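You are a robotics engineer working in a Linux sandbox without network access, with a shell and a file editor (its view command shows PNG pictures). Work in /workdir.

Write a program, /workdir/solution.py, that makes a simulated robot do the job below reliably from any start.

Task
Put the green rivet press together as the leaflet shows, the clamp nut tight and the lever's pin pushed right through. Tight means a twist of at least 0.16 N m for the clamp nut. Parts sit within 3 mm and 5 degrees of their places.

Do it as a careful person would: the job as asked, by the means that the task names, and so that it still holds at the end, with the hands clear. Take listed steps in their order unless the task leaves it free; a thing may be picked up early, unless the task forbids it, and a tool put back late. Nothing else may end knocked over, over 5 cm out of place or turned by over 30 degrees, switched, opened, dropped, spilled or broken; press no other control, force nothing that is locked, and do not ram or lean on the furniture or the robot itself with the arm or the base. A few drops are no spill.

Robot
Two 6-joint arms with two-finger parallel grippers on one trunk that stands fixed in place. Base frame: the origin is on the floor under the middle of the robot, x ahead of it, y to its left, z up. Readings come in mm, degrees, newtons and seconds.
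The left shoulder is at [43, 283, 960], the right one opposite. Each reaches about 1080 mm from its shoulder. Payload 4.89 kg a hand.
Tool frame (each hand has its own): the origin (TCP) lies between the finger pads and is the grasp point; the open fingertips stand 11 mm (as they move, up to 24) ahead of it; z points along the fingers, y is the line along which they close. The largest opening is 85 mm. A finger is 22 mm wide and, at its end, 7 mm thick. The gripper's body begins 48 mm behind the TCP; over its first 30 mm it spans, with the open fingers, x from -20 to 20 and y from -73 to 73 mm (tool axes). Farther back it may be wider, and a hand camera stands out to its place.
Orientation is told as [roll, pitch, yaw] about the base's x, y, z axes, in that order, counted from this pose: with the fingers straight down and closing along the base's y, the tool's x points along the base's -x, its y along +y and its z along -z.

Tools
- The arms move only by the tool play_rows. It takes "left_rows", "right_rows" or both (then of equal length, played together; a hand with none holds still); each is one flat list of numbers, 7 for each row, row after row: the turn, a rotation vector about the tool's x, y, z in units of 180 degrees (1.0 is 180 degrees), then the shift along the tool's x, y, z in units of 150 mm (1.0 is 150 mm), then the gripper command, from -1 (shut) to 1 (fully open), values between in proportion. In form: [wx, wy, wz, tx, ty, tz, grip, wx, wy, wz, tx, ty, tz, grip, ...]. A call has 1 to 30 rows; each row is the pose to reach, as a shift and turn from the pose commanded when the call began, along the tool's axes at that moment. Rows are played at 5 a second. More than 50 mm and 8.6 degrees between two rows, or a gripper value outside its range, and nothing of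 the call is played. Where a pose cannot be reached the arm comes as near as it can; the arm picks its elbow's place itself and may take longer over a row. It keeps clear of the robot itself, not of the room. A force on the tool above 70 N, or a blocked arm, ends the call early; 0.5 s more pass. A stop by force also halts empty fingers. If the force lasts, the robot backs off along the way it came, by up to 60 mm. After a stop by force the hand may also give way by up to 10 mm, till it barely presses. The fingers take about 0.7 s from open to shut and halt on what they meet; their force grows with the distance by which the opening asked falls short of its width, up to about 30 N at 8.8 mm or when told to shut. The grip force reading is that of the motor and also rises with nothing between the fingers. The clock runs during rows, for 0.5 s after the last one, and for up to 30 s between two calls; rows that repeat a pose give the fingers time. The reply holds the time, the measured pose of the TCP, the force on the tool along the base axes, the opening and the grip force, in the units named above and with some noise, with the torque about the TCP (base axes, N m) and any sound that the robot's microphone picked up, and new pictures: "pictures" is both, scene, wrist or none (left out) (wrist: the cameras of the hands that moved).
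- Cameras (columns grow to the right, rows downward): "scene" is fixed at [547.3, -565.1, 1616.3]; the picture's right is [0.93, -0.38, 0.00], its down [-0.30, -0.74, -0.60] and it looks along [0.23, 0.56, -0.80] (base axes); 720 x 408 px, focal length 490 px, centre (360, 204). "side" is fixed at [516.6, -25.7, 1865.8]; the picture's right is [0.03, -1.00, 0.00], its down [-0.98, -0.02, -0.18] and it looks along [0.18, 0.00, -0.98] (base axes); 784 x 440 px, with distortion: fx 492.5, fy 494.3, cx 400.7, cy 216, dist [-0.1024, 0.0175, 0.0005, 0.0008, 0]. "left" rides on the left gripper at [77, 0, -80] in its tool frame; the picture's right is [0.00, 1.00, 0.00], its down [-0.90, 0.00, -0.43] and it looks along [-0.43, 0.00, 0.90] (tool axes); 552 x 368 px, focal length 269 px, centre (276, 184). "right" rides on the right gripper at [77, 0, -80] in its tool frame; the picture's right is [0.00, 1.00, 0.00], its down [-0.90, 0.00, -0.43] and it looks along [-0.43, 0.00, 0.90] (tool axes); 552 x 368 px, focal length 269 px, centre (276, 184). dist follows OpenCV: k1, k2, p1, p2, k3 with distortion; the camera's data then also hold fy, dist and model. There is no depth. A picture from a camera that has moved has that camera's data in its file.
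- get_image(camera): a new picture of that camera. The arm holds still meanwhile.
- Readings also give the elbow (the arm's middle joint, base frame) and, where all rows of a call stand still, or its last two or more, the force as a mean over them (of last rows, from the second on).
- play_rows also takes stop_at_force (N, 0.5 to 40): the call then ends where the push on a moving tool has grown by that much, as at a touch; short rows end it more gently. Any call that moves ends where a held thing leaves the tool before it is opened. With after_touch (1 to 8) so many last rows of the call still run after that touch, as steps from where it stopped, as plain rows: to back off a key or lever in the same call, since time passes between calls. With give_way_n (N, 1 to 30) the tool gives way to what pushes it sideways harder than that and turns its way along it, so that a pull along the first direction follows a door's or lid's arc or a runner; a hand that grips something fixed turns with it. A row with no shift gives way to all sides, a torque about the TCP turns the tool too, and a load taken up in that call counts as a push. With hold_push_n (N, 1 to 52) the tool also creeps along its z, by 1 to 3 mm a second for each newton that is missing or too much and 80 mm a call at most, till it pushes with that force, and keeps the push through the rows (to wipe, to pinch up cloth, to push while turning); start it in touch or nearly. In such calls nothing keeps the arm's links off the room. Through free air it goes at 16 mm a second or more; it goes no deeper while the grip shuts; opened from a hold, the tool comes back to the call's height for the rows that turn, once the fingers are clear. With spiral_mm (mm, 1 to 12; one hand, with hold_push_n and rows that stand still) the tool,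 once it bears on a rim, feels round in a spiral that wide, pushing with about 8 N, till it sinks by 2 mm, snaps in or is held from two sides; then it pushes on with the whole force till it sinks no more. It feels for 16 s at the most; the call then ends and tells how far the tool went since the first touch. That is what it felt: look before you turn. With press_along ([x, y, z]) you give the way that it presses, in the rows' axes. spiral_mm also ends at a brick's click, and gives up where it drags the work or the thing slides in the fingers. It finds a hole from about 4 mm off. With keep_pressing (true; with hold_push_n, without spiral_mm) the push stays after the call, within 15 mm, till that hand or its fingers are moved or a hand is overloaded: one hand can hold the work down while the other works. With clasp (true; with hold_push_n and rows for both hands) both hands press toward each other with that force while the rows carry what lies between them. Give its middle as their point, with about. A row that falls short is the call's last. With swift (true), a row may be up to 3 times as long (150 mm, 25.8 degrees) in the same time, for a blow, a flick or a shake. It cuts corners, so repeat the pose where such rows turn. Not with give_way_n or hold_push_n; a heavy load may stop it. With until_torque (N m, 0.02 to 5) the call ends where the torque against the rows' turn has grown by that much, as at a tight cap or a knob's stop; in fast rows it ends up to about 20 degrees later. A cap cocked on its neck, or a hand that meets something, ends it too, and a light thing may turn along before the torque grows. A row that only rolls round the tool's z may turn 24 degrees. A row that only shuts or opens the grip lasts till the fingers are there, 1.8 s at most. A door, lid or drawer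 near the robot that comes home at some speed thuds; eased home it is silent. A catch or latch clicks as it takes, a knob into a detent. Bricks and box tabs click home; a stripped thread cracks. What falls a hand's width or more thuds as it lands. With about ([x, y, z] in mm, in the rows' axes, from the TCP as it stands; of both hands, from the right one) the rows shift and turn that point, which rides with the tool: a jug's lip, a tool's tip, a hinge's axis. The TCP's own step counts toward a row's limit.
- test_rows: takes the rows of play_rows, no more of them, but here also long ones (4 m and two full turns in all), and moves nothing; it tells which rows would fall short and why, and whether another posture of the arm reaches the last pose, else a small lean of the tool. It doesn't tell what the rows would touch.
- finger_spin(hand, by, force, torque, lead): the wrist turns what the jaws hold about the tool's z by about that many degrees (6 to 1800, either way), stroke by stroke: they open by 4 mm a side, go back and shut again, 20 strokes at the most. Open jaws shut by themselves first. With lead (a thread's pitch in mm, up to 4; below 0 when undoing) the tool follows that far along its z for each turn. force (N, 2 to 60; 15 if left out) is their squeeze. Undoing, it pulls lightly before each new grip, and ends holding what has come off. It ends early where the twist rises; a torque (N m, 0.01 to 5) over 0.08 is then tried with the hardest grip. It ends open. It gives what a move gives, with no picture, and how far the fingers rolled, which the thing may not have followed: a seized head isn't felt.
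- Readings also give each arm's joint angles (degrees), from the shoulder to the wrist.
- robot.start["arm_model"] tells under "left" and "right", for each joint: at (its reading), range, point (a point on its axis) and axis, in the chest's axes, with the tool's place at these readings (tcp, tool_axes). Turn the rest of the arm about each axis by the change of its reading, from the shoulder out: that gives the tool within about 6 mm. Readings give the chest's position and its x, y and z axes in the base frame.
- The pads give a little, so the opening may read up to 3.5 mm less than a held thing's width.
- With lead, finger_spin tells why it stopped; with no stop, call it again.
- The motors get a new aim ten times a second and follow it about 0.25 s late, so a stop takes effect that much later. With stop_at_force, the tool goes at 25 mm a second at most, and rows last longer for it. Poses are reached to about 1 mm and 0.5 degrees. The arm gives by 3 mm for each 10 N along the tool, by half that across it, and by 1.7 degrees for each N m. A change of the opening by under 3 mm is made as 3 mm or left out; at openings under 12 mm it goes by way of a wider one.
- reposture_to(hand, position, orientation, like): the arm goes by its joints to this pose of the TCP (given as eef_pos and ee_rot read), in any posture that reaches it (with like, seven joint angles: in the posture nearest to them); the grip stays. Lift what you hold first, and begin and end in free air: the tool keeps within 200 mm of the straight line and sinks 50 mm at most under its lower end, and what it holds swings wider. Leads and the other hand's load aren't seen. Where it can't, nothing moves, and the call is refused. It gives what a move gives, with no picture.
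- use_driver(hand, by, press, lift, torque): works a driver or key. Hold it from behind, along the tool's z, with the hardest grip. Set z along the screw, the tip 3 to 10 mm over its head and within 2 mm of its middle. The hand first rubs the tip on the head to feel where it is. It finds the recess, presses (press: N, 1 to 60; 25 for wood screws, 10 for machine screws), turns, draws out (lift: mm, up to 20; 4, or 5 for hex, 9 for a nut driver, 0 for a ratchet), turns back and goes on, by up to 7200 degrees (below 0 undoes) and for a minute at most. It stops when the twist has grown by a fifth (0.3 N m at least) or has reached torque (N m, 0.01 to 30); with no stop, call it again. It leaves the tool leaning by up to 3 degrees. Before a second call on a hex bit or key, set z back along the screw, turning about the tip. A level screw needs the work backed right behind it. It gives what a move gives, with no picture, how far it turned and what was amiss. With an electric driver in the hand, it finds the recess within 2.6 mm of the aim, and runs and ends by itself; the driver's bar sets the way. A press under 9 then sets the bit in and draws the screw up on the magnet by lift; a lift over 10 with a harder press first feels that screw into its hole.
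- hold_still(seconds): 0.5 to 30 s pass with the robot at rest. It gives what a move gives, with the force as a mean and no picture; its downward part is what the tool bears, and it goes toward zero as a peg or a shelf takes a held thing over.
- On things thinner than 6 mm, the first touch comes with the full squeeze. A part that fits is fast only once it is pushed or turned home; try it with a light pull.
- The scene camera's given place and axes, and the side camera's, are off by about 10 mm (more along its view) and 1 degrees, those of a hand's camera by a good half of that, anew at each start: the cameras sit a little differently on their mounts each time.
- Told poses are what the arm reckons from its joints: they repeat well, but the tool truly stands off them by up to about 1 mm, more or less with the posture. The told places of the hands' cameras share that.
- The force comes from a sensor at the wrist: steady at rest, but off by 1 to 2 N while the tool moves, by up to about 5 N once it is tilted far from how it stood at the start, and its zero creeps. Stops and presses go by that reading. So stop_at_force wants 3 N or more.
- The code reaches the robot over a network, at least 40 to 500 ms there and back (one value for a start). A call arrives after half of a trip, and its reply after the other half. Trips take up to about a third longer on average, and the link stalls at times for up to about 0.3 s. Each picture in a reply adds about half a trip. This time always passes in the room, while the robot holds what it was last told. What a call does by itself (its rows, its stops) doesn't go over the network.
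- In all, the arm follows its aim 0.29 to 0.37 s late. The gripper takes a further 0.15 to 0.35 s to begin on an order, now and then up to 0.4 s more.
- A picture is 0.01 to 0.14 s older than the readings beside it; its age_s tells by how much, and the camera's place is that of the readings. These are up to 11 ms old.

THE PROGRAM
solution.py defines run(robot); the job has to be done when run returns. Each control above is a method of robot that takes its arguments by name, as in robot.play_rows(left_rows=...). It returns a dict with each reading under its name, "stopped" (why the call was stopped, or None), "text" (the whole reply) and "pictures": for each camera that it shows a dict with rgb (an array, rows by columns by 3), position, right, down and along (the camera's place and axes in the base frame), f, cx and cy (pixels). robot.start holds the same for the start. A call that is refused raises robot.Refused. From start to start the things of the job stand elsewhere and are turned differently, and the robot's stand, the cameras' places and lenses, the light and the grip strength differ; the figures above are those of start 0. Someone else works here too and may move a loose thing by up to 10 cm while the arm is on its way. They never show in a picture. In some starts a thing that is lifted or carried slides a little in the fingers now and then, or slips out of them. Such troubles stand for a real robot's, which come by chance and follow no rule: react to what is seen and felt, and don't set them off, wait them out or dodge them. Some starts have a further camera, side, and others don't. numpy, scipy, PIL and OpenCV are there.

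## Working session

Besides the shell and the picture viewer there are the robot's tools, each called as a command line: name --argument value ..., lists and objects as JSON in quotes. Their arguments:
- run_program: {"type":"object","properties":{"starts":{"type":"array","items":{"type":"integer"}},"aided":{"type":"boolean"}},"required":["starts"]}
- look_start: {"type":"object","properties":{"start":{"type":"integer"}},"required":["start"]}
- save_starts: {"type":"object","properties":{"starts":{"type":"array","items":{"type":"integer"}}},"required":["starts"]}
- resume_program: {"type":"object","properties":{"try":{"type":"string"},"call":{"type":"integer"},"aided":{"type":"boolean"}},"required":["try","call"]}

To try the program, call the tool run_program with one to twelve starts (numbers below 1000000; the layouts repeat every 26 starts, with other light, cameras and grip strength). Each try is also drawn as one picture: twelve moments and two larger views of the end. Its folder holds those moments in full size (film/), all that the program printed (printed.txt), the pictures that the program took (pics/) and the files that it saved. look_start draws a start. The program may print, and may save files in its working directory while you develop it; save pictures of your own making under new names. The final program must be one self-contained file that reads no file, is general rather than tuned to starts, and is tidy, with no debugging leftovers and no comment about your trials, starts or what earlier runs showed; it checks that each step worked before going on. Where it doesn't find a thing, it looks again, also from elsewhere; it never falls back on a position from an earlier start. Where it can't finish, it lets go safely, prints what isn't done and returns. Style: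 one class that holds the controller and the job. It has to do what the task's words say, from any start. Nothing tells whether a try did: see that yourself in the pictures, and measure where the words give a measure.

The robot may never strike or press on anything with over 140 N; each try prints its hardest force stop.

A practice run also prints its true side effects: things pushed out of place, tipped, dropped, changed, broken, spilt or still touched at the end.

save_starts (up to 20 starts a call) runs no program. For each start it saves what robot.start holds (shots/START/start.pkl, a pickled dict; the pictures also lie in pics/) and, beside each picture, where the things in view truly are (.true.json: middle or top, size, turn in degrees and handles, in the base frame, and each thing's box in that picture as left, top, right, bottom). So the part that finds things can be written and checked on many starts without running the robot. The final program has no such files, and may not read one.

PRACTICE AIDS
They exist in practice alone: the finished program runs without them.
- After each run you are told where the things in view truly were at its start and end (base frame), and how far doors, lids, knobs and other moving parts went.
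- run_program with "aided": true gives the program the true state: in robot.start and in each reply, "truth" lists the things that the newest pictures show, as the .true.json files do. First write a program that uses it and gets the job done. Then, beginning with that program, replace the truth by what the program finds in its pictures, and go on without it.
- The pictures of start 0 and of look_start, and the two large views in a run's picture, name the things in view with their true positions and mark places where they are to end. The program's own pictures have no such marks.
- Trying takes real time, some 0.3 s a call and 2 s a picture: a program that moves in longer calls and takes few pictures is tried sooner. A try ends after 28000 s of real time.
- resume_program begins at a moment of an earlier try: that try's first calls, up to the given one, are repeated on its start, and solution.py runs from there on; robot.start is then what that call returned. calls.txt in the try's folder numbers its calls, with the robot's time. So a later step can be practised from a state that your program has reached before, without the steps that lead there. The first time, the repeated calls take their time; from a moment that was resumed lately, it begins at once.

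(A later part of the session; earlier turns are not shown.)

```bash
cd /workdir && cat src/4_vision.py
```

```text
    # ------------------------------------------------------------ seeing

    def look(self, hand):
        """Takes a picture with a hand's camera. A hand's first picture has to show mostly bench."""
        shot = self.robot.get_image(camera=hand)['pictures'][hand]
        rgb, told = shot['rgb'].astype(np.float32), camera_pose(shot)
        bench = self.bench_colour.setdefault(hand, np.median(rgb[90:230, 130:420], axis=(0, 1)))
        tools = {side: self.tool(side) for side in HANDS}
        tools[hand] = told @ invert(self.mount[hand])
        image = cv2.GaussianBlur(rgb * np.float32(130 / bench.mean()), (0, 0), 0.6)
        slopes = np.stack([cv2.Sobel(image, -1, *order) / 8 for order in ((1, 0), (0, 1))], axis=-1)
        return SimpleNamespace(hand=hand, told=told, offset=np.zeros(3), tools=tools,
                               gaps={side: round(self.gap(side)) for side in HANDS},
                               focal=shot['f'], centre=np.array([shot['cx'], shot['cy']]) - 0.5,
                               size=np.array(rgb.shape[1::-1]), colours=colour_maps(rgb, bench),
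                               image=image, slopes=slopes)

    def eye(self, view):
        return shift(view.offset) @ view.told @ self.mount_error[view.hand]

    def project(self, view, points):
        """The pixels of points, and which of them lie in the picture."""
        local = apply(invert(self.eye(view)), points)
        pixels = view.focal * local[..., :2] / np.maximum(local[..., 2:], 1) + view.centre
        return pixels, (local[..., 2] > 20) & (pixels > 3).all(-1) & (pixels < view.size - 4).all(-1)

    def blockers(self, view, names):
        """The hands and these things as groups of solids, each with its pose and a margin."""
        groups = [(hand_solids(view.gaps[side])[:-2 if side == view.hand else None], view.tools[side], 1.0)
                  for side in HANDS]
        return groups + [(SHAPES[name].solids, self.where[name], -1.2) for name in names]

    def in_sight(self, view, name, pose, points, own=True):
        eye = self.eye(view)[:3, 3]
        seen = self.project(view, points)[1]
        groups = self.blockers(view, set(self.where) - {name}) + own * [(SHAPES[name].solids, pose, -0.25)]
        for solids, frame, margin in groups:
            back = invert(frame)
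            seen[seen] = ~screened(solids, apply(back, points[seen]), apply(back, eye), margin)
        return seen

    def unexplained(self, view, name=None):
        """The pixels that show neither a hand nor a piece of a known thing that might be taken for this one."""
        alike = {name and SHAPES[name].solids[0].colour, 'paper', name != 'die' and 'wood'}
        pieces = [([solid for solid in SHAPES[other].solids if solid.colour in alike], pose, 0)
                  for other, pose in self.where.items() if other != name]
        free = np.ones(view.size[::-1], np.uint8)
        for solids, frame, _ in self.blockers(view, []) + pieces:
            for solid in solids:
                corners = apply(frame, np.vstack(solid.corners))
                if apply(invert(self.eye(view)), corners)[:, 2].min() > 5:
                    cv2.fillConvexPoly(free, cv2.convexHull(self.project(view, corners)[0].astype(np.int32)), 0)
        return cv2.erode(free, np.ones((4, 4), np.uint8))

    def visible_edges(self, view, name, pose):
        """Points on the edges of a thing that a picture should show distinctly, with pixels and normals."""
        points, directions, numbers = outline_of(SHAPES[name], apply(invert(pose), self.eye(view)[:3, 3]))
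        points, directions = apply(pose, points), directions @ pose[:3, :3].T
        wanted = 0.08 * np.minimum(np.bincount(numbers), EDGE_WORTH).sum()
        keep = self.in_sight(view, name, pose, points)
        points, numbers = points[keep], numbers[keep]
        pixels = self.project(view, points)[0]
        along = unit(self.project(view, points + 0.1 * directions[keep])[0] - pixels)
        normals = along[:, ::-1] * [1, -1]
        one, two = cKDTree(pixels).query_pairs(6, output_type='ndarray').T
        twins = ((numbers[one] != numbers[two]) & (abs((along[one] * along[two]).sum(1)) > 0.9)
                 & (abs(((pixels[one] - pixels[two]) * normals[one]).sum(1)) < 2.5))
        keep = ~np.isin(np.arange(len(points)), [one[twins], two[twins]])
        eye, points, normals, numbers = self.eye(view), points[keep], normals[keep], numbers[keep]
        local = apply(invert(eye), points)
        inward = -(normals * local[:, :2]).sum(1) / local[:, 2]
        pull = np.column_stack([normals, inward]) * view.focal / local[:, 2:] @ eye[:3, :3].T
        return SimpleNamespace(points=points, pixels=pixels[keep], normals=normals, pull=pull, wanted=wanted,
                               shares=np.minimum(1, EDGE_WORTH / np.bincount(numbers)[numbers]))

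    def match(self, view, name, pose, reach):
        """Pairs the visible edges of a thing at this pose with edges in the picture."""
        edges = self.visible_edges(view, name, pose)
        image, colour = view.image, SHAPES[name].solids[0].colour
        if reach > 3 and colour != 'wood':
            image = np.dstack([image, 100 * view.colours[COLOURS.index(colour)]])
        edges.misses, strengths = nearest_edges(image, edges.pixels, edges.normals, reach)
        edges.weights = ramp(strengths, 4, 20)
        return edges

    def scan(self, name, views, pose, directions):
        """Slides a thing over a plane and returns the few poses at which its edges meet the most contrast."""
        offsets = np.mgrid[-16:17, -16:17].reshape(2, -1).T @ directions * 0.6 * SHAPES[name].step
        scores = np.zeros(len(offsets))
        for view in views:
            edges = self.visible_edges(view, name, pose)
            pixels, inside = self.project(view, edges.points + offsets[:, None])
            columns, rows = np.moveaxis((pixels + 0.5) * inside[..., None], -1, 0).astype(int)
            across = (view.slopes[rows, columns] @ edges.normals[:, :, None])[..., 0]
            scores += (inside * ramp(length(across), 3, 16)) @ edges.shares
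        grid = scores.reshape(33, 33).astype(np.float32)
        peaks = np.flatnonzero(grid == cv2.dilate(grid, np.ones((3, 3))))
        return [shift(offsets[peak]) @ pose for peak in peaks[np.argsort(-scores[peaks])[:3]]]

    def refine(self, name, pose, views, slack, axes=np.eye(4), reaches=(6, 4, 2.5, 1.5, 1.5)):
        """Fits a thing's edges to pictures. Slack is how far it may shift along and turn about the axes."""
        frame = axes.copy()
        frame[:3, 3] = apply(pose, SHAPES[name].middle)
        inside, twist = invert(frame) @ pose, np.zeros(6)
        for reach in reaches:
            found = [self.match(view, name, pose, reach) for view in views]
            jacobian = np.vstack([leverage(edges, frame @ shift(twist[:3])) for edges in found])
            step, support = robust_step(jacobian, found, slack, twist, reach, PICTURE_WORTH)
            twist += step
            pose = frame @ nudge(twist) @ inside
        return SimpleNamespace(pose=pose, support=support)

    def likeness(self, name, poses, views, masks=None):
        """How well the colours on and around a thing agree with the pictures; with masks, for many poses."""
        form, chance = SHAPES[name], np.random.default_rng(0)
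        spots, labels = form.skin, form.colours
        if form.solids[0].colour == 'wood':
            spots = np.vstack([edge for edge in form.edges if edge[0, 2] > form.corners[:, 2].min()])
            spots[:, 3:] = 0, 0, 1
        chosen = chance.permutation(len(spots))[:140 if len(poses) > 200 else 400]
        halo = chance.permutation(form.halo[abs(form.halo[:, 3:] @ poses[0, 2, :3]) < 0.5, :3])[:24]
        turned = np.swapaxes(poses[:, :3, :3], 1, 2)
        points = np.vstack([spots[chosen, :3], halo]) @ turned + poses[:, None, :3, 3]
        normals, own = spots[chosen, 3:] @ turned, len(chosen)
        labels = np.append(labels[chosen], [form.colours[0]] * len(halo))
        mirrors = labels[:own] == np.where(normals[..., 2] < 0.5, COLOURS.index('steel'), -1)
        mirrors |= labels[:own] == np.where(normals[..., 2] > 0.9, COLOURS.index('brass'), -1)
        agreed, asked = np.zeros((2, *points.shape[:2]))
        for number, view in enumerate(views):
            pixels, inside = self.project(view, points)
            columns, rows = np.moveaxis((pixels + 0.5) * inside[..., None], -1, 0).astype(int)
            sight = unit(self.eye(view)[:3, 3] - form.middle @ turned - poses[:, :3, 3])
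            weight = 1.0 * inside * (masks[number][rows, columns] if masks else
                                     self.in_sight(view, name, poses[0], points[0], own=False))
            weight[:, :own] *= np.maximum((normals @ sight[..., None])[..., 0], 0) * ~mirrors
            agreed += weight * view.colours[labels, rows, columns]
            asked += weight
        on = agreed[:, :own].sum(1) / (asked[:, :own].sum(1) + 0.04 * (~mirrors).sum(1) + 0.1)
        return on * (1 - (agreed[:, own:].sum(1) + 1) / (asked[:, own:].sum(1) + 2))

    def coverage(self, views, masks, colour, points):
        """How much of a colour the pictures show around each point."""
        agreed, asked = np.zeros((2, len(points)))
        for view, mask in zip(views, masks):
            pixels, inside = self.project(view, points)
            columns, rows = ((pixels + 0.5) * inside[:, None]).astype(int).T
            amount = cv2.blur(view.colours[COLOURS.index(colour)].astype(np.float32) * mask, (9, 9))
            agreed += inside * mask[rows, columns] * amount[rows, columns]
            asked += inside * mask[rows, columns]
        return agreed / (asked + 0.3)

    def outline_bench(self, views, height):
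        grid = np.moveaxis(np.mgrid[350:1500:10, -1000:1000:10, height:height + 1], 0, -1)
        share = self.coverage(views, [self.unexplained(view) for view in views], 'bench', grid.reshape(-1, 3))
        area = cv2.morphologyEx((share > 0.6).astype(np.uint8).reshape(grid.shape[:2]), cv2.MORPH_OPEN, np.ones((5, 5)))
        _, pieces, sizes, _ = cv2.connectedComponentsWithStats(area)
        top = grid[pieces == 1 + sizes[1:, cv2.CC_STAT_AREA].argmax()][:, 0, :2]
        self.bench = prism('bench', cv2.boxPoints(cv2.minAreaRect(top.astype(np.float32))), 0, height)

    def footing(self, name, poses, floor):
        """The share of a lying thing that would, at each pose, be over the bench and clear of all else."""
        skin = np.random.default_rng(0).permutation(SHAPES[name].skin[:, :3])[:12]
        points = (skin @ np.swapaxes(poses[:, :3, :3], 1, 2) + poses[:, None, :3, 3]).reshape(-1, 3)
        points[:, 2] = floor + 4
        clear = distance([self.bench], points * [1, 1, 0.5]) < 0
        for other, pose in self.where.items():
            clear &= distance(SHAPES[other].solids, apply(invert(pose), points)) > 0
        return clear.reshape(len(poses), -1).mean(1)

    def search(self, name, views, resting, floor, yaws=range(0, 360, 15)):
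        """The likeliest poses of a thing that rests in this attitude at this height, by colour."""
        form, masks = SHAPES[name], [self.unexplained(view, name) for view in views]
        landmark = apply(resting, np.vstack(form.solids[0].corners).mean(0))
        drop = floor - apply(resting, form.corners)[:, 2].min()
        resting = shift(*-landmark[:2], drop) @ resting
        cell, (low, high) = 2 * form.step, np.percentile(self.bench.outline, [0, 100], axis=0)
        spots = np.mgrid[low[0]:high[0]:cell, low[1]:high[1]:cell, 1:2].reshape(3, -1).T
        away = np.min([length((spots - shoulder)[:, :2]) for shoulder in self.shoulder.values()], axis=0)
        spots = spots[(distance([self.bench], spots) < 0) & (away < 1000 + form.span)]
        spots[:, 2] = landmark[2] + drop
        yaws = [0] if name in ROUND and abs(resting[2, 2]) > 0.99 else yaws
        spots = spots[np.argsort(-self.coverage(views, masks, form.solids[0].colour, spots))[:6000 // len(yaws)]]
        places = np.array([(x, y, yaw) for x, y, _ in spots for yaw in yaws])

        def judge(tried):
            poses = flat_poses(tried) @ resting
            footing = self.footing(name, poses, floor) if abs(resting[2, 2]) < 0.9 else 1
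            return self.likeness(name, poses, views, masks) * footing ** 2

        scores, best, chance = judge(places), [], np.random.default_rng(0)
        for _ in range(6):
            place = places[scores.argmax()]
            scores[(length(places[:, :2] - place[:2]) < 25) & (abs(wrap(places[:, 2] - place[2])) < 50)] = -1
            for size in (1, 0.5, 0.25):
                tries = place + size * chance.normal(size=(100, 3)) * [cell, cell, 8 * (len(yaws) > 1)]
                tries[0] = place
                worth = judge(tries)
                place = tries[worth.argmax()]
            best.append((worth.max(), flat_poses(place[None])[0] @ resting))
        return [pose for _, pose in sorted(best, key=lambda found: -found[0])[:4]]

    def showing(self, views, point):
        """The three nearest pictures that show a point."""
        views = sorted(views, key=lambda view: length(view.told[:3, 3] - point))
        return [view for view in views if self.project(view, point[None])[1][0]][:3]

    def fits(self, name, views, guesses, slack, axes=None):
        """Fits each guessed pose to the pictures; the fit that they bear out best comes first."""
        fits = []
        for guess in guesses:
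            near = self.showing(views, apply(guess, SHAPES[name].middle))
            fit = self.refine(name, guess, near if near and name != 'leaflet' else views, slack,
                              turn('z', bearing(guess[:3, 0])) if axes is None else axes)
            fit.colour = self.likeness(name, fit.pose[None], views)[0]
            fit.worth = (0.1 + fit.colour) * fit.support ** 2
            fits.append(fit)
        return sorted(fits, key=lambda fit: -fit.worth)

    def polish(self, name, views, guesses, propped=False):
        """Fits a resting thing from the guessed poses, then from likely ones around the best of them."""
        slack = (15, 15, 0.5, 25, 0.7, 15) if name == 'lever' else (15, 15, 0.3, 0.2, 0.2, 15)
        slack = np.maximum(slack, 7 * propped)
        likely = []
        for fit in self.fits(name, views, guesses, slack)[:3]:
            near = self.showing(views, apply(fit.pose, SHAPES[name].middle))
            likely += [fit.pose] + self.scan(name, near, fit.pose, np.eye(3)[:2])
        if name == 'lever':
            rolled = [likely[0] @ turn('x', roll) for roll in np.arange(22.5, 180, 22.5)]
            near = self.showing(views, apply(likely[0], SHAPES[name].middle))
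            likely += [self.scan(name, near, pose, np.eye(3)[:2])[0] for pose in rolled]
        fits = self.fits(name, views, likely, slack) + self.fits(name, views, guesses[:2], slack / 100)
        fit = max(fits, key=lambda fit: fit.worth)
        if name == 'lever' and fit.pose[2, 2] < 0:
            fit.pose = fit.pose @ turn('x', 180)
        return fit

    def find_fixture(self, name, views):
        """The pose of the leaflet, the die's block or the lever's cradle that the pictures bear out best."""
        floor, yaw = self.bench.high, bearing(self.where['base'][:3, 0])
        if name == 'block':
            guesses = [shift(apply(self.where['die'], (0, 0, 14))) @ turn('z', angle) for angle in range(0, 360, 30)]
        elif name == 'cradle':
            guesses = [pose @ shift(along, 0, 0) for pose in self.search(name, views, np.eye(4), floor, [yaw])
                       for along in (-24, -12, 0, 12, 24)]
            guesses.append(shift(*apply(self.where['lever'], (68, 0, 0))[:2], floor) @ turn('z', yaw))
        else:
            guesses = self.search(name, views, np.eye(4), floor, range(-45, 46, 15))
        return self.polish(name, views, guesses)

    def find(self, name, views, fallen=False):
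        """The pose of a resting part that the pictures bear out best."""
        fits, thickest = [], np.vstack(SHAPES[name].solids[0].corners).mean(0)
        rests = RESTS[name] + fallen * FALLS[name]
        for resting, height in rests + fallen * [(resting, PLATE) for resting, _ in rests]:
            fits.append(self.polish(name, views, self.search(name, views, resting, self.bench.high + height)))
            if name not in ROUND or abs(resting[2, 2]) < 0.9:
                pose = fits[-1].pose
                fits.append(self.polish(name, views, [about(apply(pose, thickest), turn('z', 180)) @ pose]))
        fit = max(fits, key=lambda fit: fit.worth)
        if fallen and len(self.showing(views, apply(fit.pose, SHAPES[name].middle))) > 1:
            rival = self.polish(name, views, [shift(0, 0, height) @ fit.pose for height in (0, 5, 10)], propped=True)
            fit = rival if rival.worth > 1.3 * fit.worth else fit
        return fit

    def calibrate(self, views, base, twists):
        """Fits the base's pose together with the twists by which the cameras sit off their told places."""
        twists, offsets = np.array(twists, float), np.zeros((len(views), 3))
        for reach, give in ((14, 6), (10, 6), (7, 4), (4, 2), (2.5, 0.5), (1.5, 0.4), (1.5, 0.4)):
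            self.mount_error = {hand: nudge(twist) for hand, twist in zip(HANDS, twists)}
            blocks, found = [], []
            for number, view in enumerate(views):
                view.offset = offsets[number]
                edges = self.match(view, 'base', base, reach)
                block = np.zeros((len(edges.misses), 18 + offsets.size))
                first = 6 + 6 * HANDS.index(view.hand)
                block[:, :6] = leverage(edges, base)
                block[:, first:first + 6] = -leverage(edges, self.eye(view))
                block[:, 18 + 3 * number:21 + 3 * number] = -edges.pull
                blocks.append(block)
                found.append(edges)
            slack = [50, 50, 50, 0.01, 0.01, 20] + [6, 6, 8, 0.6, 0.6, 0.6] * 2 + [give] * offsets.size
            strain = np.concatenate([np.zeros(6), twists.ravel(), offsets.ravel()])
            step, support = robust_step(np.vstack(blocks), found, slack, strain, reach)
            base = base @ nudge(step[:6] * [1, 1, 1, 0, 0, 1])
            twists += step[6:18].reshape(2, 6)
            offsets += step[18:].reshape(-1, 3)
        return SimpleNamespace(base=base, twists=twists, support=support)

    def viewpoint(self, hand, target, veer, lean):
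        """A free pose within reach from which a hand's camera looks at a point from well above, or None."""
        heading, cloud = bearing(target - self.shoulder[hand]), self.obstacles(hand)
        for tilt, far in product((0, 10, 20, 30, 40), range(230, 400, 20)):
            pose = (shift(target) @ turn('z', heading) @ turn('y', -tilt) @ attitude(veer, lean)
                    @ shift(-apply(self.mount[hand], (0, 0, far))))
            posture = self.posture(hand, pose)
            if (pose[2, 3] > self.bench.high + 160 and posture.stretch < 795 and abs(posture.roll) < 168
                    and self.clearance(hand, pose, WIDE, cloud) >= 25):
                return pose
        return None

    def look_at(self, target, veer=0, lean=0, hands=HANDS):
        """A close picture of a point, as a list that is empty if no free hand can take it."""
        for hand in sorted(hands, key=lambda side: length(target - self.shoulder[side])):
            if hand not in self.held:
                self.park(self.other(hand))
                pose = self.viewpoint(hand, target, veer, lean)
                if pose is not None:
                    self.opening[hand] = WIDE
                    self.travel(hand, pose)
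                    return [self.look(hand)]
        return []

    def look_across(self, hand, name):
        """Brings a hand's camera to where it best tells how the other hand's load stands before its place."""
        carrier = self.other(hand)
        pose, view = self.where[name], self.look(carrier)
        self.opening[hand] = self.opening[hand] if hand in self.held else 30
        gap = round(self.gap(hand)) if hand in self.held else 30
        wrist = np.column_stack([self.posture(carrier, self.aim[carrier]).joints, [60] * 3])
        cloud = np.vstack([self.obstacles(hand), wrist])
        cloud = np.vstack([cloud, cloud - np.append(self.places(name)[1], 0)])

        def knowledge(picture):
            rows = leverage(self.visible_edges(picture, name, pose), pose)
            return rows.T @ rows / max(1, len(rows) / PICTURE_WORTH)

        known, options = knowledge(view) + np.eye(6) / 25, []
        for yaw, lean, far in product(range(-90, 91, 15), (20, 40, 55), (140, 180, 230, 290, 360)):
            tool = shift(pose[:3, 3]) @ attitude(yaw, lean) @ shift(-apply(self.mount[hand], (0, -0.2 * far, far)))
            posture = self.posture(hand, tool)
            if (posture.stretch < 795 and abs(posture.roll) < 165
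                    and self.clearance(hand, tool, gap, cloud, self.held.get(hand)) >= 20):
                picture = SimpleNamespace(**{**vars(view), 'hand': hand, 'told': tool @ self.mount[hand],
                                             'tools': {**view.tools, hand: tool}, 'gaps': {**view.gaps, hand: gap}})
                options.append((np.trace(np.linalg.inv(known + knowledge(picture))[:3, :3]), tool))
        for _, tool in sorted(options, key=lambda option: option[0])[:7:2]:
            with suppress(RuntimeError):
                self.travel(hand, tool)
                return

    def overview(self, aside=0):
        """Pictures of the whole bench from above."""
        views = []
        for hand in self.free_hands():
            side = np.sign(self.shoulder[hand][1])
            self.park(self.other(hand))
            self.opening[hand] = WIDE
            for x, y, z, yaw, lean in ((690, 330, 1090, 0, 0), (850, 370, 1050, -90, 0), (660, 130, 1110, 0, 28)):
                self.travel(hand, shift(x, side * (y + aside) + 50, z) @ attitude(side * yaw, lean))
                views.append(self.look(hand))
        return views

    def locate(self, name, views):
        """Finds a resting part for sure. Pictures that it takes to that end are added to the views."""
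        for number, veer in enumerate((0, 75, -75, None, 0, 140, -140, 40)):
            if views:
                fit = self.find(name, views, fallen=name in self.handled or number > 1)
                middle = apply(fit.pose, SHAPES[name].middle)
                close = [view for view in self.showing(views, middle) if length(view.told[:3, 3] - middle) < 300]
                clear = fit.support > 0.55 or (number > 1 and fit.worth > 0.11)
                if clear and fit.colour > 0.15 and len(close) > (name in self.handled):
                    self.where[name] = fit.pose
                    return
            views += self.look_at(middle, veer) if views and veer is not None else self.overview(-90)
        raise RuntimeError(f'the {name} is not to be seen')

    def lose(self, name):
        """Notes that a part is no longer where it was thought to be."""
        self.last_seen[name] = np.append(apply(self.where.pop(name), SHAPES[name].middle)[:2], self.bench.high)

    def find_base(self):
        """Finds the bench, the leaflet, the base and how the cameras sit."""
        self.views, around = self.overview(), []
        self.outline_bench(self.views, 740)
        guesses = [self.search('base', self.views, np.eye(4), height)[0] for height in range(700, 781, 20)]
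        self.where['base'] = guesses[2]
        self.where['leaflet'] = self.find_fixture('leaflet', self.views).pose
        middle = apply(guesses[2], (45, 0, 10))
        for hand, (veer, lean) in product(HANDS[::-1], ((-150, 0), (-75, -5), (0, 25), (75, -15), (150, 0))):
            around += self.look_at(middle, veer, lean, [hand])
        flip = about(SHAPES['base'].middle, turn('z', 180))
        fits = [self.calibrate(around, pose, np.zeros((2, 6))) for guess in guesses for pose in (guess, guess @ flip)]
        fit = max(fits, key=lambda fit: fit.support)
        fit = self.calibrate(around, fit.base, fit.twists)
        if fit.support < 0.7:
            raise RuntimeError('the base is not to be seen')
        self.where['base'] = fit.base
        self.outline_bench(self.views, fit.base[2, 3] - PLATE)
        self.views += around[2::5]
        del self.where['leaflet']
        self.where['leaflet'] = self.find_fixture('leaflet', self.views).pose

    def find_parts(self):
        for name in PLAINEST_FIRST:
            if name not in self.where:
                self.locate(name, self.views)
        for name in ('block', 'cradle'):
            fit = self.find_fixture(name, self.views)
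            if fit.support < 0.5:
                fit = self.find_fixture(name, self.views + self.look_at(apply(fit.pose, SHAPES[name].middle), 60))
            if fit.support > 0.42:
                self.where[name] = fit.pose
        self.views.clear()
```

```bash
cd /workdir && cat src/5_job.py
```

```text
    # ------------------------------------------------------------ handling

    def anchored_look(self, hand):
        """A picture whose camera is set right by the base in it, as the arm stands a little off its told pose."""
        view, base = self.look(hand), self.where['base']
        fit = self.refine('base', base, [view], (0.6, 0.6, 0.6, 0.01, 0.01, 0.01), reaches=(4, 2.5, 1.5, 1.5))
        view.offset = base[:3, 3] - fit.pose[:3, 3]
        return view

    def watch(self, *hands):
        """Pictures of the press by these hands; they also tell how the head stands in its play on the column."""
        views, base = [self.anchored_look(hand) for hand in hands], self.where['base']
        if 'head' in self.done:
            yaws = spin_of(invert(base) @ self.where['head'])[2], -1.5, 0, 1.5
            fits = [self.refine('head', base @ SEATS['head'].pose @ turn('z', yaw) @ turn('y', 0.4), views,
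                                (0.5, 0.6, 0.4, 0.2, 0.4, 1.5), base) for yaw in yaws]
            fit = max(fits, key=lambda fit: fit.support)
            self.where['head'] = fit.pose if fit.support > 0.4 else self.where['head']
        return views

    def holds(self, hand):
        return hand in self.held and abs(self.gap(hand) - self.held[hand].width + 0.7) < 3

    def aligned(self, pose, goal):
        """A round thing's pose, laid on the goal's axis with the least turn."""
        pose = spin(swing(pose[:3, 2], goal[:3, 2])) @ pose
        return shift(goal[:3, 3] - pose[:3, 3]) @ pose

    def apart(self, name, pose, other):
        """The farthest that any point of a thing moves from one pose to another."""
        return length(apply(pose, SHAPES[name].corners) - apply(other, SHAPES[name].corners)).max()

    def pick(self, plan):
        """Takes a thing as planned, watching it on the way down; False if the plan no longer suits."""
        hand, name = plan.hand, plan.name
        self.park(self.other(hand), self.where[name], plan.goal)
        self.opening[hand] = plan.opening
        self.travel(hand, shift(0, 0, 55) @ self.where[name] @ plan.reach)
        for above, below in ((55, 22), (22, 0)):
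            before, fit = self.where[name], self.polish(name, [self.look(hand)], [self.where[name]])
            if fit.support < 0.42 or fit.colour < 0.12:
                self.lose(name)
                self.move_by(hand, (0, 0, 40), pace=10)
                return False
            self.where[name] = pose = self.aligned(before, fit.pose) if name in ROUND else fit.pose
            if (self.apart(name, before, pose) > 10 or abs((pose @ plan.reach)[2, 1]) > 0.1
                    or self.taking(hand, plan, pose, self.obstacles(without=name))[0] == np.inf):
                return False
            self.settle(hand, shift(0, 0, above) @ pose @ plan.reach)
            self.move(hand, shift(0, 0, below) @ pose @ plan.reach, pace=4, stop_at_force=5)
            if self.tool(hand)[2, 3] - (pose @ plan.reach)[2, 3] > below + 2.5:
                self.lose(name)
                self.mishaps[name] += 1
                raise RuntimeError(f'the fingers met something on the way to the {name}')
        self.set_fingers(hand, 0)
        plan.origin = self.where[name] @ plan.reach @ invert(plan.grip)
        plan.trusted, plan.doubtful, plan.outside = plan.grip, False, None
        self.held[hand] = plan
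        self.handled.add(name)
        if not self.holds(hand):
            self.mishaps[name] += 1
            raise RuntimeError(f'the fingers missed the {name}')
        self.move_by(hand, (0, 0, 20), pace=4)
        self.move_by(hand, (0, 0, 25), pace=10)
        self.check_hold(hand, [self.look(hand)])
        return True

    def check_hold(self, hand, views):
        """Measures the pose of what a hand holds. The first of the pictures is that hand's own.

        The part is taken to have slid or tilted between the pads only if that fits the pictures clearly better."""
        load = self.held[hand]
        name, alone = load.name, len(views) == 1
        if not self.holds(hand):
            raise RuntimeError(f'the {name} has slipped out')
        if name == 'pin' and load.width == 18 and self.gap(hand) < 17:
            load.width, load.trusted = 16, turn('z', 30) @ load.trusted
        tool = shift(views[0].offset) @ views[0].tools[hand]
        pose, give = tool @ invert(load.trusted), 1 if name == 'lever' else 0.15
        fit = self.refine(name, pose, views, (1, 0.5, 0.7, 0.15, give, give), tool)
        if fit.support < 0.75 or (name == 'lever' and not alone):
            pads, plane = apply(tool, (0, 0, fingertip(load.width) - 6)), tool[:3, [0, 2]].T
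            tilted = [about(pads, spin(tool[:3, 1] * angle)) @ pose for angle in (0, -3, 3, -7, 7, -14, 14, -24, 24)]
            tilted += [self.scan(name, views, guess, plane)[0] for guess in tilted]
            for guesses, tilt in ((self.scan(name, views, pose, plane), give), (tilted, 3)):
                rival = self.fits(name, views, guesses, (3, 0.5, 3, 0.15, tilt, give), tool)[0]
                fit = rival if rival.support > fit.support + (0.27 if alone else 0.12) else fit
        if name == 'lever' and not alone and load.outside is None:
            slid = self.scan(name, views[1:], fit.pose, fit.pose[:3, [0, 2]].T * [[0.5], [0.2]])[0]
            fit = self.refine(name, slid, views, (0.5, 0.5, 0.5, 0.15, 0.5, 0.5), tool, reaches=(2.5, 1.5, 1.5))
        if fit.support < 0.33 and not (alone and load.outside is None):
            raise RuntimeError(f'the {name} does not sit right in the hand')
        load.grip, self.where[name] = invert(fit.pose) @ tool, fit.pose
        load.doubtful = alone and (load.doubtful or fit.support < 0.33 or self.apart(name, pose, fit.pose) > 2.5)
        load.trusted = load.trusted if alone else load.grip
        return fit.pose

    def let_go(self, hand):
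        self.set_fingers(hand, self.held.pop(hand).width + 9)

    def lower(self, hand, depth):
        """Lowers a load till it bears on something, lets go and lifts the hand."""
        self.move_by(hand, (0, 0, -depth), pace=2, stop_at_force=4)
        self.let_go(hand)
        self.move_by(hand, (0, 0, 50), pace=10)

    def set_down(self, hand, goal):
        """Sets what a hand holds on the bench."""
        load = self.held[hand]
        self.park(self.other(hand), goal)
        self.travel(hand, shift(0, 0, 55) @ goal @ load.trusted)
        self.move_by(hand, (0, 0, -45), pace=5, stop_at_force=5)
        self.lower(hand, 16)
        self.where[load.name] = goal

    def roll_upright(self):
        """Rolls the lever under the shut fingertips till its bar stands on edge, as the jaws need it."""
        pose, cloud, up = self.where['lever'], self.obstacles(without='lever'), np.array([0, 0, 40])
        aside, ways = np.cross([0, 0, HANDLE], pose[:3, 0]) * np.arctan2(pose[2, 1], pose[2, 2]), []
        for hand, along, flip in product(self.free_hands(), (140, 168, 196), (0, 180)):
            top = apply(pose, (along, 0, 0)) + (0, 0, HANDLE + fingertip(0))
            start, end = (shift(top + share * aside) @ attitude(bearing(aside) + flip) for share in (-0.5, 1.5))
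            ways.append((max(self.bother(hand, tool, up, (0, 0), cloud) for tool in (start, end)), hand, start))
        bother, hand, start = min(ways, key=lambda way: way[0])
        if bother == np.inf:
            raise RuntimeError('the lever lies on its side where no hand can roll it')
        self.park(self.other(hand))
        self.opening[hand] = 0
        self.travel(hand, shift(up) @ start)
        if not self.move(hand, shift(0, 0, -5) @ start, pace=2, stop_at_force=3):
            self.move_by(hand, 2 * aside, pace=2, hold_push_n=5)
        self.move_by(hand, up, pace=8)
        self.lose('lever')

    def bring_near(self, name, hands):
        """A plan by which one of the hands takes a part to its place; if need be the part is shifted first."""
        for _ in range(6):
            for part in PLAINEST_FIRST:
                if part not in self.where:
                    self.locate(part, self.look_at(self.last_seen[part]))
            if name == 'lever' and abs(self.where[name][2, 1]) > 0.26:
                self.roll_upright()
                continue
            plan = self.plan(name, self.where[name], hands)
            if plan:
                return plan
            plan = self.relay(name, hands) or self.make_room(name)
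            if not plan:
                self.lose(name)
                raise RuntimeError(f'no hand can take the {name} from where it lies')
            if self.pick(plan):
                self.set_down(plan.hand, plan.goal)
        raise RuntimeError(f'the {name} does not come within reach')

    def fetch(self, name, hands=HANDS):
        """Gets a part into one of the hands, gripped as its place needs it, and tells into which."""
        for _ in range(6):
            for hand, load in list(self.held.items()):
                if not load.final:
                    self.set_down(hand, load.goal)
                elif load.name == name:
                    return hand
            self.pick(self.bring_near(name, hands))
        raise RuntimeError(f'the {name} could not be taken')

    def present(self, hand):
        """Carries a part to just before its place; higher, if it is in doubt how it sits in the hand."""
        load = self.held[hand]
        (goals, way_out), cloud = self.places(load.name), self.obstacles(without=load.name)
        bother, goal = self.best_goal(hand, load.trusted, load.width, goals, way_out, cloud, {})
        if bother == np.inf:
            raise RuntimeError(f'the {load.name} sits too badly in the hand')
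        doubt = load.doubtful * min(30, self.apart(load.name, invert(load.grip), invert(load.trusted)))
        self.travel(hand, shift(way_out + (0, 0, doubt)) @ goal @ load.trusted)

    def correct(self, hand, pose):
        """Moves a part seen at a pose to just before its place and tells how far off it was."""
        load = self.held[hand]
        goals, way_out = self.places(load.name)
        goal = shift(way_out) @ (self.aligned(pose, goals[0]) if load.name in ROUND else goals[0])
        load.home = apply(goal @ invert(pose), self.tool(hand)[:3, 3]) - way_out
        self.move(hand, goal @ invert(pose) @ self.aim[hand], pace=3, twirl=2)
        return self.apart(load.name, pose, goal)

    def line_up(self, hand, *helpers):
        """Sets a part right before its place; False if that takes a second camera."""
        for _ in range(4):
            pose = self.check_hold(hand, self.watch(hand, *helpers))
            if self.held[hand].doubtful or self.correct(hand, pose) < 1.2:
                break
        return not self.held[hand].doubtful

    def way_home(self, hand):
        """The way that a lined-up part has still to go."""
        return self.held[hand].home - self.tool(hand)[:3, 3]

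    def insert(self, hand, *helpers, forces=(5, 5), beyond=3, short=6):
        """Moves a lined-up part into its place and sees that it has got there, or falls only so far short.

        Where it meets a rim it backs off and tries a little aside. Once the pin is in the fork, it is the lever
        that is moved aside instead."""
        load, lined_up = self.held[hand], dict(self.aim)
        place, inward, force = SEATS[load.name], -unit(self.places(load.name)[1]), forces[0]
        searches = {side: list(place.search @ self.where[place.parent][:3, :3].T) for side in HANDS}
        load.outside = self.aim[hand]
        while True:
            self.move_by(hand, inward * (self.way_home(hand) @ inward + beyond), pace=1.5, stop_at_force=force)
            left = self.way_home(hand) @ inward
            if left < min(short, 0.6 + place.depth / 2) or not self.holds(hand):
                break
            mover = self.other(hand) if load.name == 'pin' and left < place.depth - 5 else hand
            if not searches[mover]:
                raise RuntimeError(f'the {load.name} does not go in')
            self.move_by(hand, -inward * (6 if load.name == 'pin' else 2.5), pace=3)
            self.aim[hand] = self.tool(hand)
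            advance = (self.aim[mover] - lined_up[mover])[:3, 3] @ inward * inward
            self.move(mover, shift(advance + searches[mover].pop(0)) @ lined_up[mover], pace=1.5, stop_at_force=8)
            force = min(force + 2, forces[1])
        pose = self.check_hold(hand, self.watch(hand, *helpers))
        if length((pose - self.places(load.name)[0][0])[:3, 3]) > 1.25 * short:
            raise RuntimeError(f'the {load.name} has shifted in the fingers')

    def sits(self, name, views, goal):
        """Tells whether a part is seen in its place. If it is seen close by, its pose is noted as well."""
        fit = self.fits(name, views, [goal], (1, 1, 1.5, 1, 1, 1.5))[0]
        if fit.support < 0.4 or fit.colour < 0.1:
            return False
        self.where[name] = fit.pose
        return length(apply(fit.pose, SHAPES[name].middle) - apply(goal, SHAPES[name].middle)) < 2.5

    # ------------------------------------------------------------ the steps

    def fit(self, name):
        """Takes a part, sets it in its place and sees that it sits there."""
        if name in self.handled and name not in self.where:
            goal = self.places(name)[0][0]
            if self.sits(name, self.look_at(goal[:3, 3], 50, 15) + self.look_at(goal[:3, 3], -50, 15), goal):
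                return
        hand = self.fetch(name)
        helper = self.other(hand)
        self.park(helper)
        self.present(hand)
        if name != 'spring' and self.line_up(hand):
            self.insert(hand)
        else:
            self.look_across(helper, name)
            self.line_up(hand, helper)
            self.insert(hand, helper)
            self.park(helper)
        self.let_go(hand)
        self.move_by(hand, (0, 0, 35), pace=8)
        if not self.sits(name, self.watch(hand), self.places(name)[0][0]):
            self.lose(name)
            raise RuntimeError(f'the {name} does not sit in its place')

    def twist(self, hand):
        """The torque with which something resists the hand's clockwise turn."""
        return self.reply[hand + '_wrist_torque'][2]

    def tighten(self):
        """Runs the nut down in quarter turns that keep the fingers clear of the fork, then nips it up."""
        base = self.where['base']
        options = [(hand, bearing(base[:3, 0]) + flip) for hand in HANDS for flip in (0, 180)]

        def on_nut(yaw, height):
            return shift(apply(base, (0, 0, height + 5))) @ attitude(yaw) @ shift(0, 0, -fingertip(41))

        def strain(hand, yaw):
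            postures = [self.posture(hand, on_nut(yaw + angle, 130)) for angle in (-50, 0, 50)]
            return postures[1].stretch + 1000 * (abs(postures[1].roll) > 118)

        hand, yaw = min(options, key=lambda option: strain(*option))
        height = apply(invert(base), self.where['nut'][:3, 3])[2]
        self.park(self.other(hand))
        self.opening[hand] = 52
        self.travel(hand, on_nut(yaw + 45, height + 30))
        base = shift(-self.anchored_look(hand).offset) @ base
        for _ in range(45):
            self.move(hand, on_nut(yaw + 45, height), pace=5, twirl=8.4)
            self.set_fingers(hand, 0)
            if abs(self.gap(hand) - 41) > 2.5:
                self.set_fingers(hand, 50)
                raise RuntimeError('the fingers missed the nut')
            height = max(90, height - PITCH / 4)
            self.where['nut'] = self.where['base'] @ shift(0, 0, height)
            free = self.move(hand, on_nut(yaw - 45, height), twirl=3.5 if height < 93 else 8.4, until_torque=0.095)
            self.set_fingers(hand, 50)
            if not free and self.nip_up(hand, yaw):
                self.move_by(hand, (0, 0, 35), pace=8)
                if not self.sits('nut', self.watch(hand), self.where['base'] @ shift(0, 0, 90)):
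                    raise RuntimeError('the nut is tight but not down on the head')
                return
        raise RuntimeError('the nut does not get tight')

    def nip_up(self, hand, yaw):
        """Turns the nut on by single degrees till it is tight, with a margin for the sensor's noise."""
        left = wrap(bearing(-self.aim[hand][:3, 0]) - yaw) + 45
        if left < 45:
            self.move(hand, self.aim[hand] @ turn('z', -30 * ((90 - left) // 30)))
        slack = []
        for _ in range(6):
            self.follow(hand, [self.aim[hand]])
            slack.append(self.twist(hand))
        self.set_fingers(hand, 0)
        twists = [0, 0]
        while len(twists) < 45 and np.median(twists[-3:]) < TIGHT:
            self.follow(hand, [self.aim[hand] @ turn('z', 1)] * 2)
            twists.append(self.twist(hand) - np.mean(slack))
        self.set_fingers(hand, 50)
        return np.median(twists[-3:]) >= TIGHT

    def drive_home(self, hand):
        """Lets go of the pin, pushes on its head with the shut fingertips and tells whether it is right through."""
        goals, way_out = self.places('pin')
        outward, end = unit(way_out), apply(goals[0], (0, 0, -25.8)) - (0, 0, 3)

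        def way():
            return end - apply(self.tool(hand), (-11, 0, fingertip(0)))

        self.let_go(hand)
        self.move_by(hand, 45 * outward, pace=8)
        self.set_fingers(hand, 0)
        self.move_by(hand, way() + 16 * outward, pace=4, stop_at_force=10)
        for force in (20, 30, 40):
            free = self.move_by(hand, (way() @ outward - 12) * outward, pace=2, stop_at_force=force)
            home = not free and way() @ outward > -2
            self.move_by(hand, (way() @ outward + 16) * outward, pace=2)
            if home:
                break
        self.opening[hand] = 30
        self.move_by(hand, (0, 0, 25), pace=8)
        return home

    def straighten(self, holder, watcher):
        """Leads the head by the lever to the middle of its play, and lowers the lever onto the ram."""
        base = self.where['base']
        for _ in range(4):
            lever = invert(base) @ self.check_hold(holder, self.watch(holder, watcher))
            pivot, yaw = lever[:3, 3], bearing(lever[:3, 0])
            if abs(pivot[1] + BACKLASH) < 0.5 and abs(yaw) < 0.4:
                break
            change = shift(0, -pivot[1] - BACKLASH, 0) @ about(pivot, turn('z', -yaw))
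            self.move(holder, base @ change @ invert(base) @ self.aim[holder], pace=1, stop_at_force=12)
        change = about(pivot, turn('y', LEVER_DROOP - 0.7 + np.degrees(lever[2, 0])))
        self.move(holder, base @ change @ invert(base) @ self.aim[holder], pace=2, stop_at_force=6)

    def is_pinned(self, holder):
        """Tells by a light pull whether the pin holds the lever."""
        hung = self.aim[holder]
        loose = self.move_by(holder, 8 * unit(self.places('lever')[1]), pace=1, stop_at_force=7)
        self.move(holder, hung, pace=2, stop_at_force=8)
        return not loose

    def hang_lever(self):
        """One hand holds the lever in the fork while the other pushes the pin through."""
        handle = apply(self.places('lever')[0][0], (200, 0, 0))
        holder, pusher = sorted(HANDS, key=lambda hand: length(handle - self.shoulder[hand]) - length(
            self.where['base'][:3, 3] - self.shoulder[hand]))
        if not self.held:
            self.bring_near('lever', [holder])
        self.fetch('pin', [pusher])
        self.fetch('lever', [holder])
        self.park(pusher)
        self.present(holder)
        self.look_across(pusher, 'lever')
        self.line_up(holder, pusher)
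        self.insert(holder, forces=(3, 3), beyond=0)
        across = unit(self.places('pin')[1])
        self.move_by(holder, np.cross(across, np.cross(self.way_home(holder), across)), pace=2, stop_at_force=8)
        self.present(pusher)
        if not self.line_up(pusher):
            self.line_up(pusher, holder)
        if not self.holds(holder):
            raise RuntimeError('the lever has slipped out')
        self.insert(pusher, forces=(10, 14), beyond=2, short=11)
        self.move_by(pusher, 3 * across, pace=2)
        if not self.is_pinned(holder):
            raise RuntimeError('the pin has missed the hole in the lever')
        self.done.add('lever')
        if self.drive_home(pusher):
            self.done.add('pin')
        elif not self.is_pinned(holder):
            self.done.remove('lever')
            self.lose('pin')
            raise RuntimeError('the pin has come out')
        with suppress(*self.troubles):
            self.straighten(holder, pusher)
        self.let_go(holder)
        self.move_by(holder, (0, 0, 40), pace=8)
        resting = self.where['base'] @ shift(63, 0, 142) @ turn('y', LEVER_DROOP)
        if self.sits('lever', self.watch(holder, pusher), resting):
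            self.done.add('straightening')

    # ------------------------------------------------------------ the whole job

    def recover(self):
        """After a step has gone wrong: draws back what was on its way in, notes what has slipped, lifts the hands."""
        self.aim = {hand: self.tool(hand) for hand in HANDS}
        for hand, load in sorted(self.held.items(), key=lambda item: item[1].name != 'pin'):
            if not self.holds(hand):
                self.lose(load.name)
                self.let_go(hand)
            elif load.outside is not None:
                self.move(hand, load.outside, pace=4, stop_at_force=30 if load.name == 'pin' else 12)
                load.outside, load.doubtful = None, True
        for hand in HANDS:
            self.move(hand, self.within_reach(hand, shift(0, 0, 40) @ self.aim[hand]), pace=8, stop_at_force=15)

    def empty_hands(self):
        """Puts what the hands hold back where it lay or, failing that, on whatever is beneath."""
        for hand, load in list(self.held.items()):
            with suppress(*self.troubles):
                self.set_down(hand, load.origin)
            if hand in self.held:
                self.aim[hand] = self.tool(hand)
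                self.lower(hand, self.holds(hand) * (self.aim[hand][2, 3] - self.bench.high))
                self.lose(load.name)

    def attempt(self, title, step, *arguments):
        """Tries a step till it is done, now and then from a fresh grip, and tells whether it is."""
        for number in range(1, 16):
            try:
                step(*arguments)
                return True
            except self.troubles as trouble:
                print(f'{title}: {trouble}')
            with suppress(*self.troubles):
                self.recover()
                if number % 3 == 0:
                    self.empty_hands()
            if title in self.done:
                return True
        return False

    def run(self):
        steps = [('finding the base', self.find_base), ('finding the parts', self.find_parts)]
        steps += [(name, self.fit, name) for name in ('die', 'guard', 'collar', 'head', 'nut')]
        steps += [('tightening', self.tighten), ('spring', self.fit, 'spring'), ('ram', self.fit, 'ram'),
                  ('lever', self.hang_lever)]
        for title, *step in steps:
            if title not in self.done:
                if not self.attempt(title, *step):
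                    break
                self.done.add(title)
        for hand in HANDS:
            with suppress(*self.troubles):
                self.park(hand)
        undone = [title for title, *_ in steps + [('pin',), ('straightening',)] if title not in self.done]
        print('Not done: ' + ', '.join(undone) if undone else 'The press is put together.')


def run(robot):
    RivetPress(robot).run()
```

```bash
cd /workdir && cat tools/dev.py && cat tools/log.sh && cat tools/final.py && ls runs | tail -30
```

```text
# ======== development hooks (not part of the final program)
import sys, pickle, time, traceback, os
np.set_printoptions(precision=1, suppress=True, linewidth=200)

def true_poses(truth):
    out={}
    for t in truth or []:
        n=t['name'].split()[-1]; out[n]=t
    return out

_print=print
def print(*a,**k):
    with open('log.txt','a') as f: _print(*a,file=f)
    t=' '.join(map(str,a))
    if any(w in t for w in('END','Not done')): _print(t[:200])

class Proxy:
    def __init__(s,r,n=0): s.r=r; s.n=n; s.start=r.start; s.Refused=r.Refused; s.truth={}; s.raw=None
    def __getattr__(s,k):
        f=getattr(s.r,k)
        def g(**kw):
            s.n+=1; rep=f(**kw)
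            if k=='get_image': s.truth=true_poses(rep.get('truth')); s.raw=rep['pictures'][kw['camera']]
            else:
                if rep['stopped'] and 'as much as was asked' not in rep['stopped']: print('      STOP',s.n,rep['stopped'][:150])
                for line in rep['text'].split(chr(10)):
                    if any(w in line.lower() for w in('sound','heard','microphone','thud','click','crack')): print('      SOUND',s.n,line[:150])
            return rep
        return g

class Dev(RivetPress):
    def say(s,*a): print(f'[{s.robot.n} {s.reply["time_s"]:.0f}s]',*a,flush=True)
    def err(s,n,pose):
        t=s.robot.truth.get(n)
        if t is None: return ''
        e=apply(pose,SHAPES[n].middle)-t['centre']
        return f"err {e} true {t['centre']} yaw {t['yaw']:.0f} tilt {t['tilt']}"
    def look(s,hand):
        v=super().look(hand); v.n=s.robot.n; v.truth=s.robot.truth
        raw=dict(s.robot.raw); raw['rgb']=cv2.imencode('.jpg',raw['rgb'],[1,97,cv2.IMWRITE_JPEG_SAMPLING_FACTOR,cv2.IMWRITE_JPEG_SAMPLING_FACTOR_444])[1]
        pickle.dump(dict(pic=raw,hand=hand,tools=v.tools,gaps=v.gaps,truth=s.robot.truth,where=dict(s.where),mount=s.mount,mount_error=s.mount_error,bench=s.bench,bench_colour=s.bench_colour,held={h:vars(l).copy() for h,l in s.held.items()},done=list(s.done)),open(f'view{v.n:04d}.pkl','wb'))
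        return v
    def anchored_look(s,hand):
        v=super().anchored_look(hand); s.say('    anchor',hand,v.offset); return v
    def find(s,name,views,fallen=False):
        t=time.time(); f=super().find(name,views,fallen); m=apply(f.pose,SHAPES[name].middle)
        tr=[v.truth[name] for v in views if name in v.truth]
        s.say(f'  {"refind" if name in s.last_seen else "find"} {name} {m} up {f.pose[2,2]:.1f} views {len(views)} col {f.colour:.2f} sup {f.support:.2f}',f'err {m-tr[-1]["centre"]}' if tr else '',f'{time.time()-t:.0f}s'); return f
    def polish(s,name,views,g,**k):
        f=super().polish(name,views,g,**k)
        if sys._getframe(1).f_code.co_name=='pick': s.say(f'    polish {name} col {f.colour:.2f} sup {f.support:.2f}',s.err(name,f.pose))
        return f
    def plan(s,name,pose,hands,*a):
        t=time.time(); p=super().plan(name,pose,hands,*a)
        if sys._getframe(1).f_code.co_name!='bring_near': return p
        if p:
            a=pose@p.reach; b=p.goal@p.grip; d=lambda T:f'yaw {bearing(T[:3,1])-90:.0f} lean {np.degrees(np.arcsin(T[:3,2]@np.cross(T[:3,1],[0,0,1]))):.0f}'
            s.say(f'  plan {name} {p.hand} cost {p.cost:.1f} open {p.opening} w {p.width} pick {a[:3,3]} {d(a)} -> {b[:3,3]} {d(b)} {time.time()-t:.0f}s')
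        else: s.say(f'  plan {name} none {time.time()-t:.0f}s')
        return p
    def refine(s,*a,**k):
        s.lastfit=super().refine(*a,**k); return s.lastfit
    def check_hold(s,hand,views,**k):
        g=s.held[hand].trusted; p=super().check_hold(hand,views,**k); n=s.held[hand].name; m=SHAPES[n].middle
        d=apply(invert(s.held[hand].grip),m)-apply(invert(g),m)
        sup=s.refine(n,p,views,[.01]*6,reaches=(1.5,)).support
        s.say(f'    hold {n} gap {s.gap(hand)} F {s.reply[hand+"_grip_force"]} shift {d} turn {spin_of(invert(s.held[hand].grip)@g)} sup {sup:.2f}','DOUBT'*bool(s.held[hand].doubtful),s.err(n,p)); return p
    def watch(s,*hands):
        v=super().watch(*hands)
        if 'head' in s.done:
            r=invert(s.where['base'])@s.where['head']; s.say(f'    head {r[:3,3]} {spin_of(r)} sup {s.lastfit.support:.2f}',s.err('head',s.where['head']))
        return v
    def correct(s,hand,pose):
        a=s.aim[hand]; r=super().correct(hand,pose); s.say(f'    correct {s.held[hand].name} {r:.2f}',s.aim[hand][:3,3]-a[:3,3],spin_of(s.aim[hand]@invert(a))); return r
    def insert(s,hand,*h,**k):
        n=s.robot.n; p=s.tool(hand); name=s.held[hand].name; w=s.places(name)[1]; s.pushing=(hand,p,w); s.pecks=[]
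        try: return super().insert(hand,*h,**k)
        finally: s.pushing=None; s.say(f'  push {name}','PECKS'*(len(s.pecks)>1),' '.join(s.pecks),s.reply[hand+'_ft_force'])
    def is_pinned(s,hand):
        p=s.tool(hand); r=super().is_pinned(hand); s.say('  pinned',r,s.tool(hand)[:3,3]-p[:3,3],s.reply[hand+'_ft_force']); return r
    def roll_upright(s):
        p=s.where['lever']; s.say('  ROLL',np.degrees(np.arctan2(p[2,1],p[2,2]))); super().roll_upright()
    def relay(s,name,hands):
        t=time.time(); p=super().relay(name,hands)
        if not p: s.say(f'  RELAY {name} none {time.time()-t:.0f}s'); return p
        a=s.where[name]@p.reach; b=p.goal@p.grip; d=lambda T:f'yaw {bearing(T[:3,1])-90:.0f} lean {np.degrees(np.arcsin(T[:3,2]@np.cross(T[:3,1],[0,0,1]))):.0f}'
        s.say(f'  RELAY {name} {p.hand} cost {p.cost:.1f} open {p.opening} w {p.width} pick {a[:3,3]} {d(a)} -> {b[:3,3]} {d(b)} {time.time()-t:.0f}s'); return p
    def settle(s,hand,goal):
        try: super().settle(hand,goal)
        except RuntimeError: s.say('  SHORT',goal[:3,3],s.tool(hand)[:3,3],s.reply['text'][:300].replace(chr(10),' | ')); raise
    def look_across(s,hand,name):
        t=time.time(); super().look_across(hand,name); s.say('  ACROSS',name,s.reply[hand+'_eef_pos'],s.reply[hand+'_ee_rot'],f'{time.time()-t:.0f}s')
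    def drive_home(s,hand):
        g=s.places('pin')[0][0]; s.homing=(hand,g); r=super().drive_home(hand); s.homing=None; return r
    def lose(s,name): s.say('  LOSE',name,s.err(name,s.where[name])); super().lose(name)
    def fits(s,*a,**k):
        r=super().fits(*a,**k); s.lastbest=r[0]; return r
    def follow(s,hand,poses,**o):
        p=s.tool(hand); r=super().follow(hand,poses,**o)
        if getattr(s,'pushing',None) and s.pushing[0]==hand and o.get('stop_at_force') and len(poses)>1 and sys._getframe(2).f_code.co_name=='move_by': _,q,w=s.pushing; s.pecks.append(f'{(s.tool(hand)[:3,3]-q[:3,3]+w)@unit(w):.1f}')
        if getattr(s,'homing',None) and o.get('stop_at_force',0)>=20: s.say('  home',r,apply(invert(s.homing[1])@s.tool(hand),(-11,0,fingertip(0))),s.reply[hand+'_ft_force'])
        if 'until_torque' in o and not r: s.say('  torque stop',s.reply[hand+'_eef_pos'],s.reply[hand+'_ee_rot'],s.reply[hand+'_wrist_torque'])
        return r
    def twist(s,hand):
        t=super().twist(hand); s.tw.append(t); return t
    def nip_up(s,hand,yaw):
        s.tw=[]; r=super().nip_up(hand,yaw); s.say('  nip',r,' '.join(f'{t*100:.0f}' for t in s.tw)); return r
    def sits(s,name,views,goal):
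        r=super().sits(name,views,goal); f=s.lastbest; m=SHAPES[name].middle
        s.say(f'  sits {name} {r} {apply(f.pose,m)-apply(goal,m)} sup {f.support:.2f} col {f.colour:.2f}',s.err(name,f.pose)); return r
    def find_base(s):
        super().find_base(); s.say('base',s.where['base'][:3,3],f"{bearing(s.where['base'][:3,0]):.2f}")
    def dump(s): pickle.dump({k:v for k,v in vars(s).items() if k not in('robot','reply','troubles','views')},open(f'state{s.robot.n:04d}.pkl','wb'))
    def recover(s): super().recover(); s.dump()
    def attempt(s,title,step,*a):
        s.follow('left',[s.aim['left']]) if s.where else None
        s.dump()
        s.say('STEP',step.__name__,*a,f'cpu {time.process_time():.0f}')
        def logged(*a):
            try: step(*a)
            except Exception as e: s.say('TROUBLE',repr(e)[:150],[f.name for f in traceback.extract_tb(e.__traceback__)][-4:]); raise
        return super().attempt(title,logged,*a)

def run(robot):
    if RESUME:
        b=Dev.__new__(Dev); vars(b).update(pickle.loads(RESUME)); b.robot=Proxy(robot,RESUME_AT); b.reply=robot.start; b.troubles=RuntimeError,ValueError,robot.Refused; b.views=[]; vars(b).setdefault('mishaps',dict.fromkeys(SEATS,0)); b.aim={h:b.tool(h) for h in HANDS} if b.aim is None else b.aim
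    else: b=Dev(Proxy(robot))
    b.run(); b.say('END',f'cpu {time.process_time():.0f}')
#!/bin/bash
# log.sh run [grep pattern] : the dev log without the survey's finds
grep -v ' find \|anchor' /workdir/runs/$1/log.txt | grep -E "${2:-.}" | sed 's/  */ /g; s/\[ /[/g; s/ \]/]/g; s/\.0,/,/g; s/\.0\]/]/g' | cut -c1-${3:-170}
"""final truth (from the last pictures) relative to the nut"""
import sys,glob,pickle
for run in sys.argv[1:]:
    t={}
    for f in sorted(glob.glob(f'{run}/view*.pkl'))[-4:]: t.update(pickle.load(open(f,'rb'))['truth'])
    if 'nut' not in t: print(run,'?'); continue
    c=t['nut']['centre']
    print(run[-10:],' '.join(f"{n}({t[n]['centre'][0]-c[0]:.0f},{t[n]['centre'][1]-c[1]:.0f},{t[n]['centre'][2]:.0f} t{t[n]['tilt']})" for n in 'die guard collar head spring ram lever pin'.split() if n in t))
029_start8
030_start0
031_start0
031_start1
031_start2
031_start4
031_start6
031_start7
032_start0
033_start0
034_start1
035_start1
036_start1
037_start1
038_start10
038_start11
038_start12
038_start13
038_start3
038_start5
038_start8
038_start9
039_start1
039_start14
039_start15
039_start16
039_start17
039_start18
039_start19
039_start9
```

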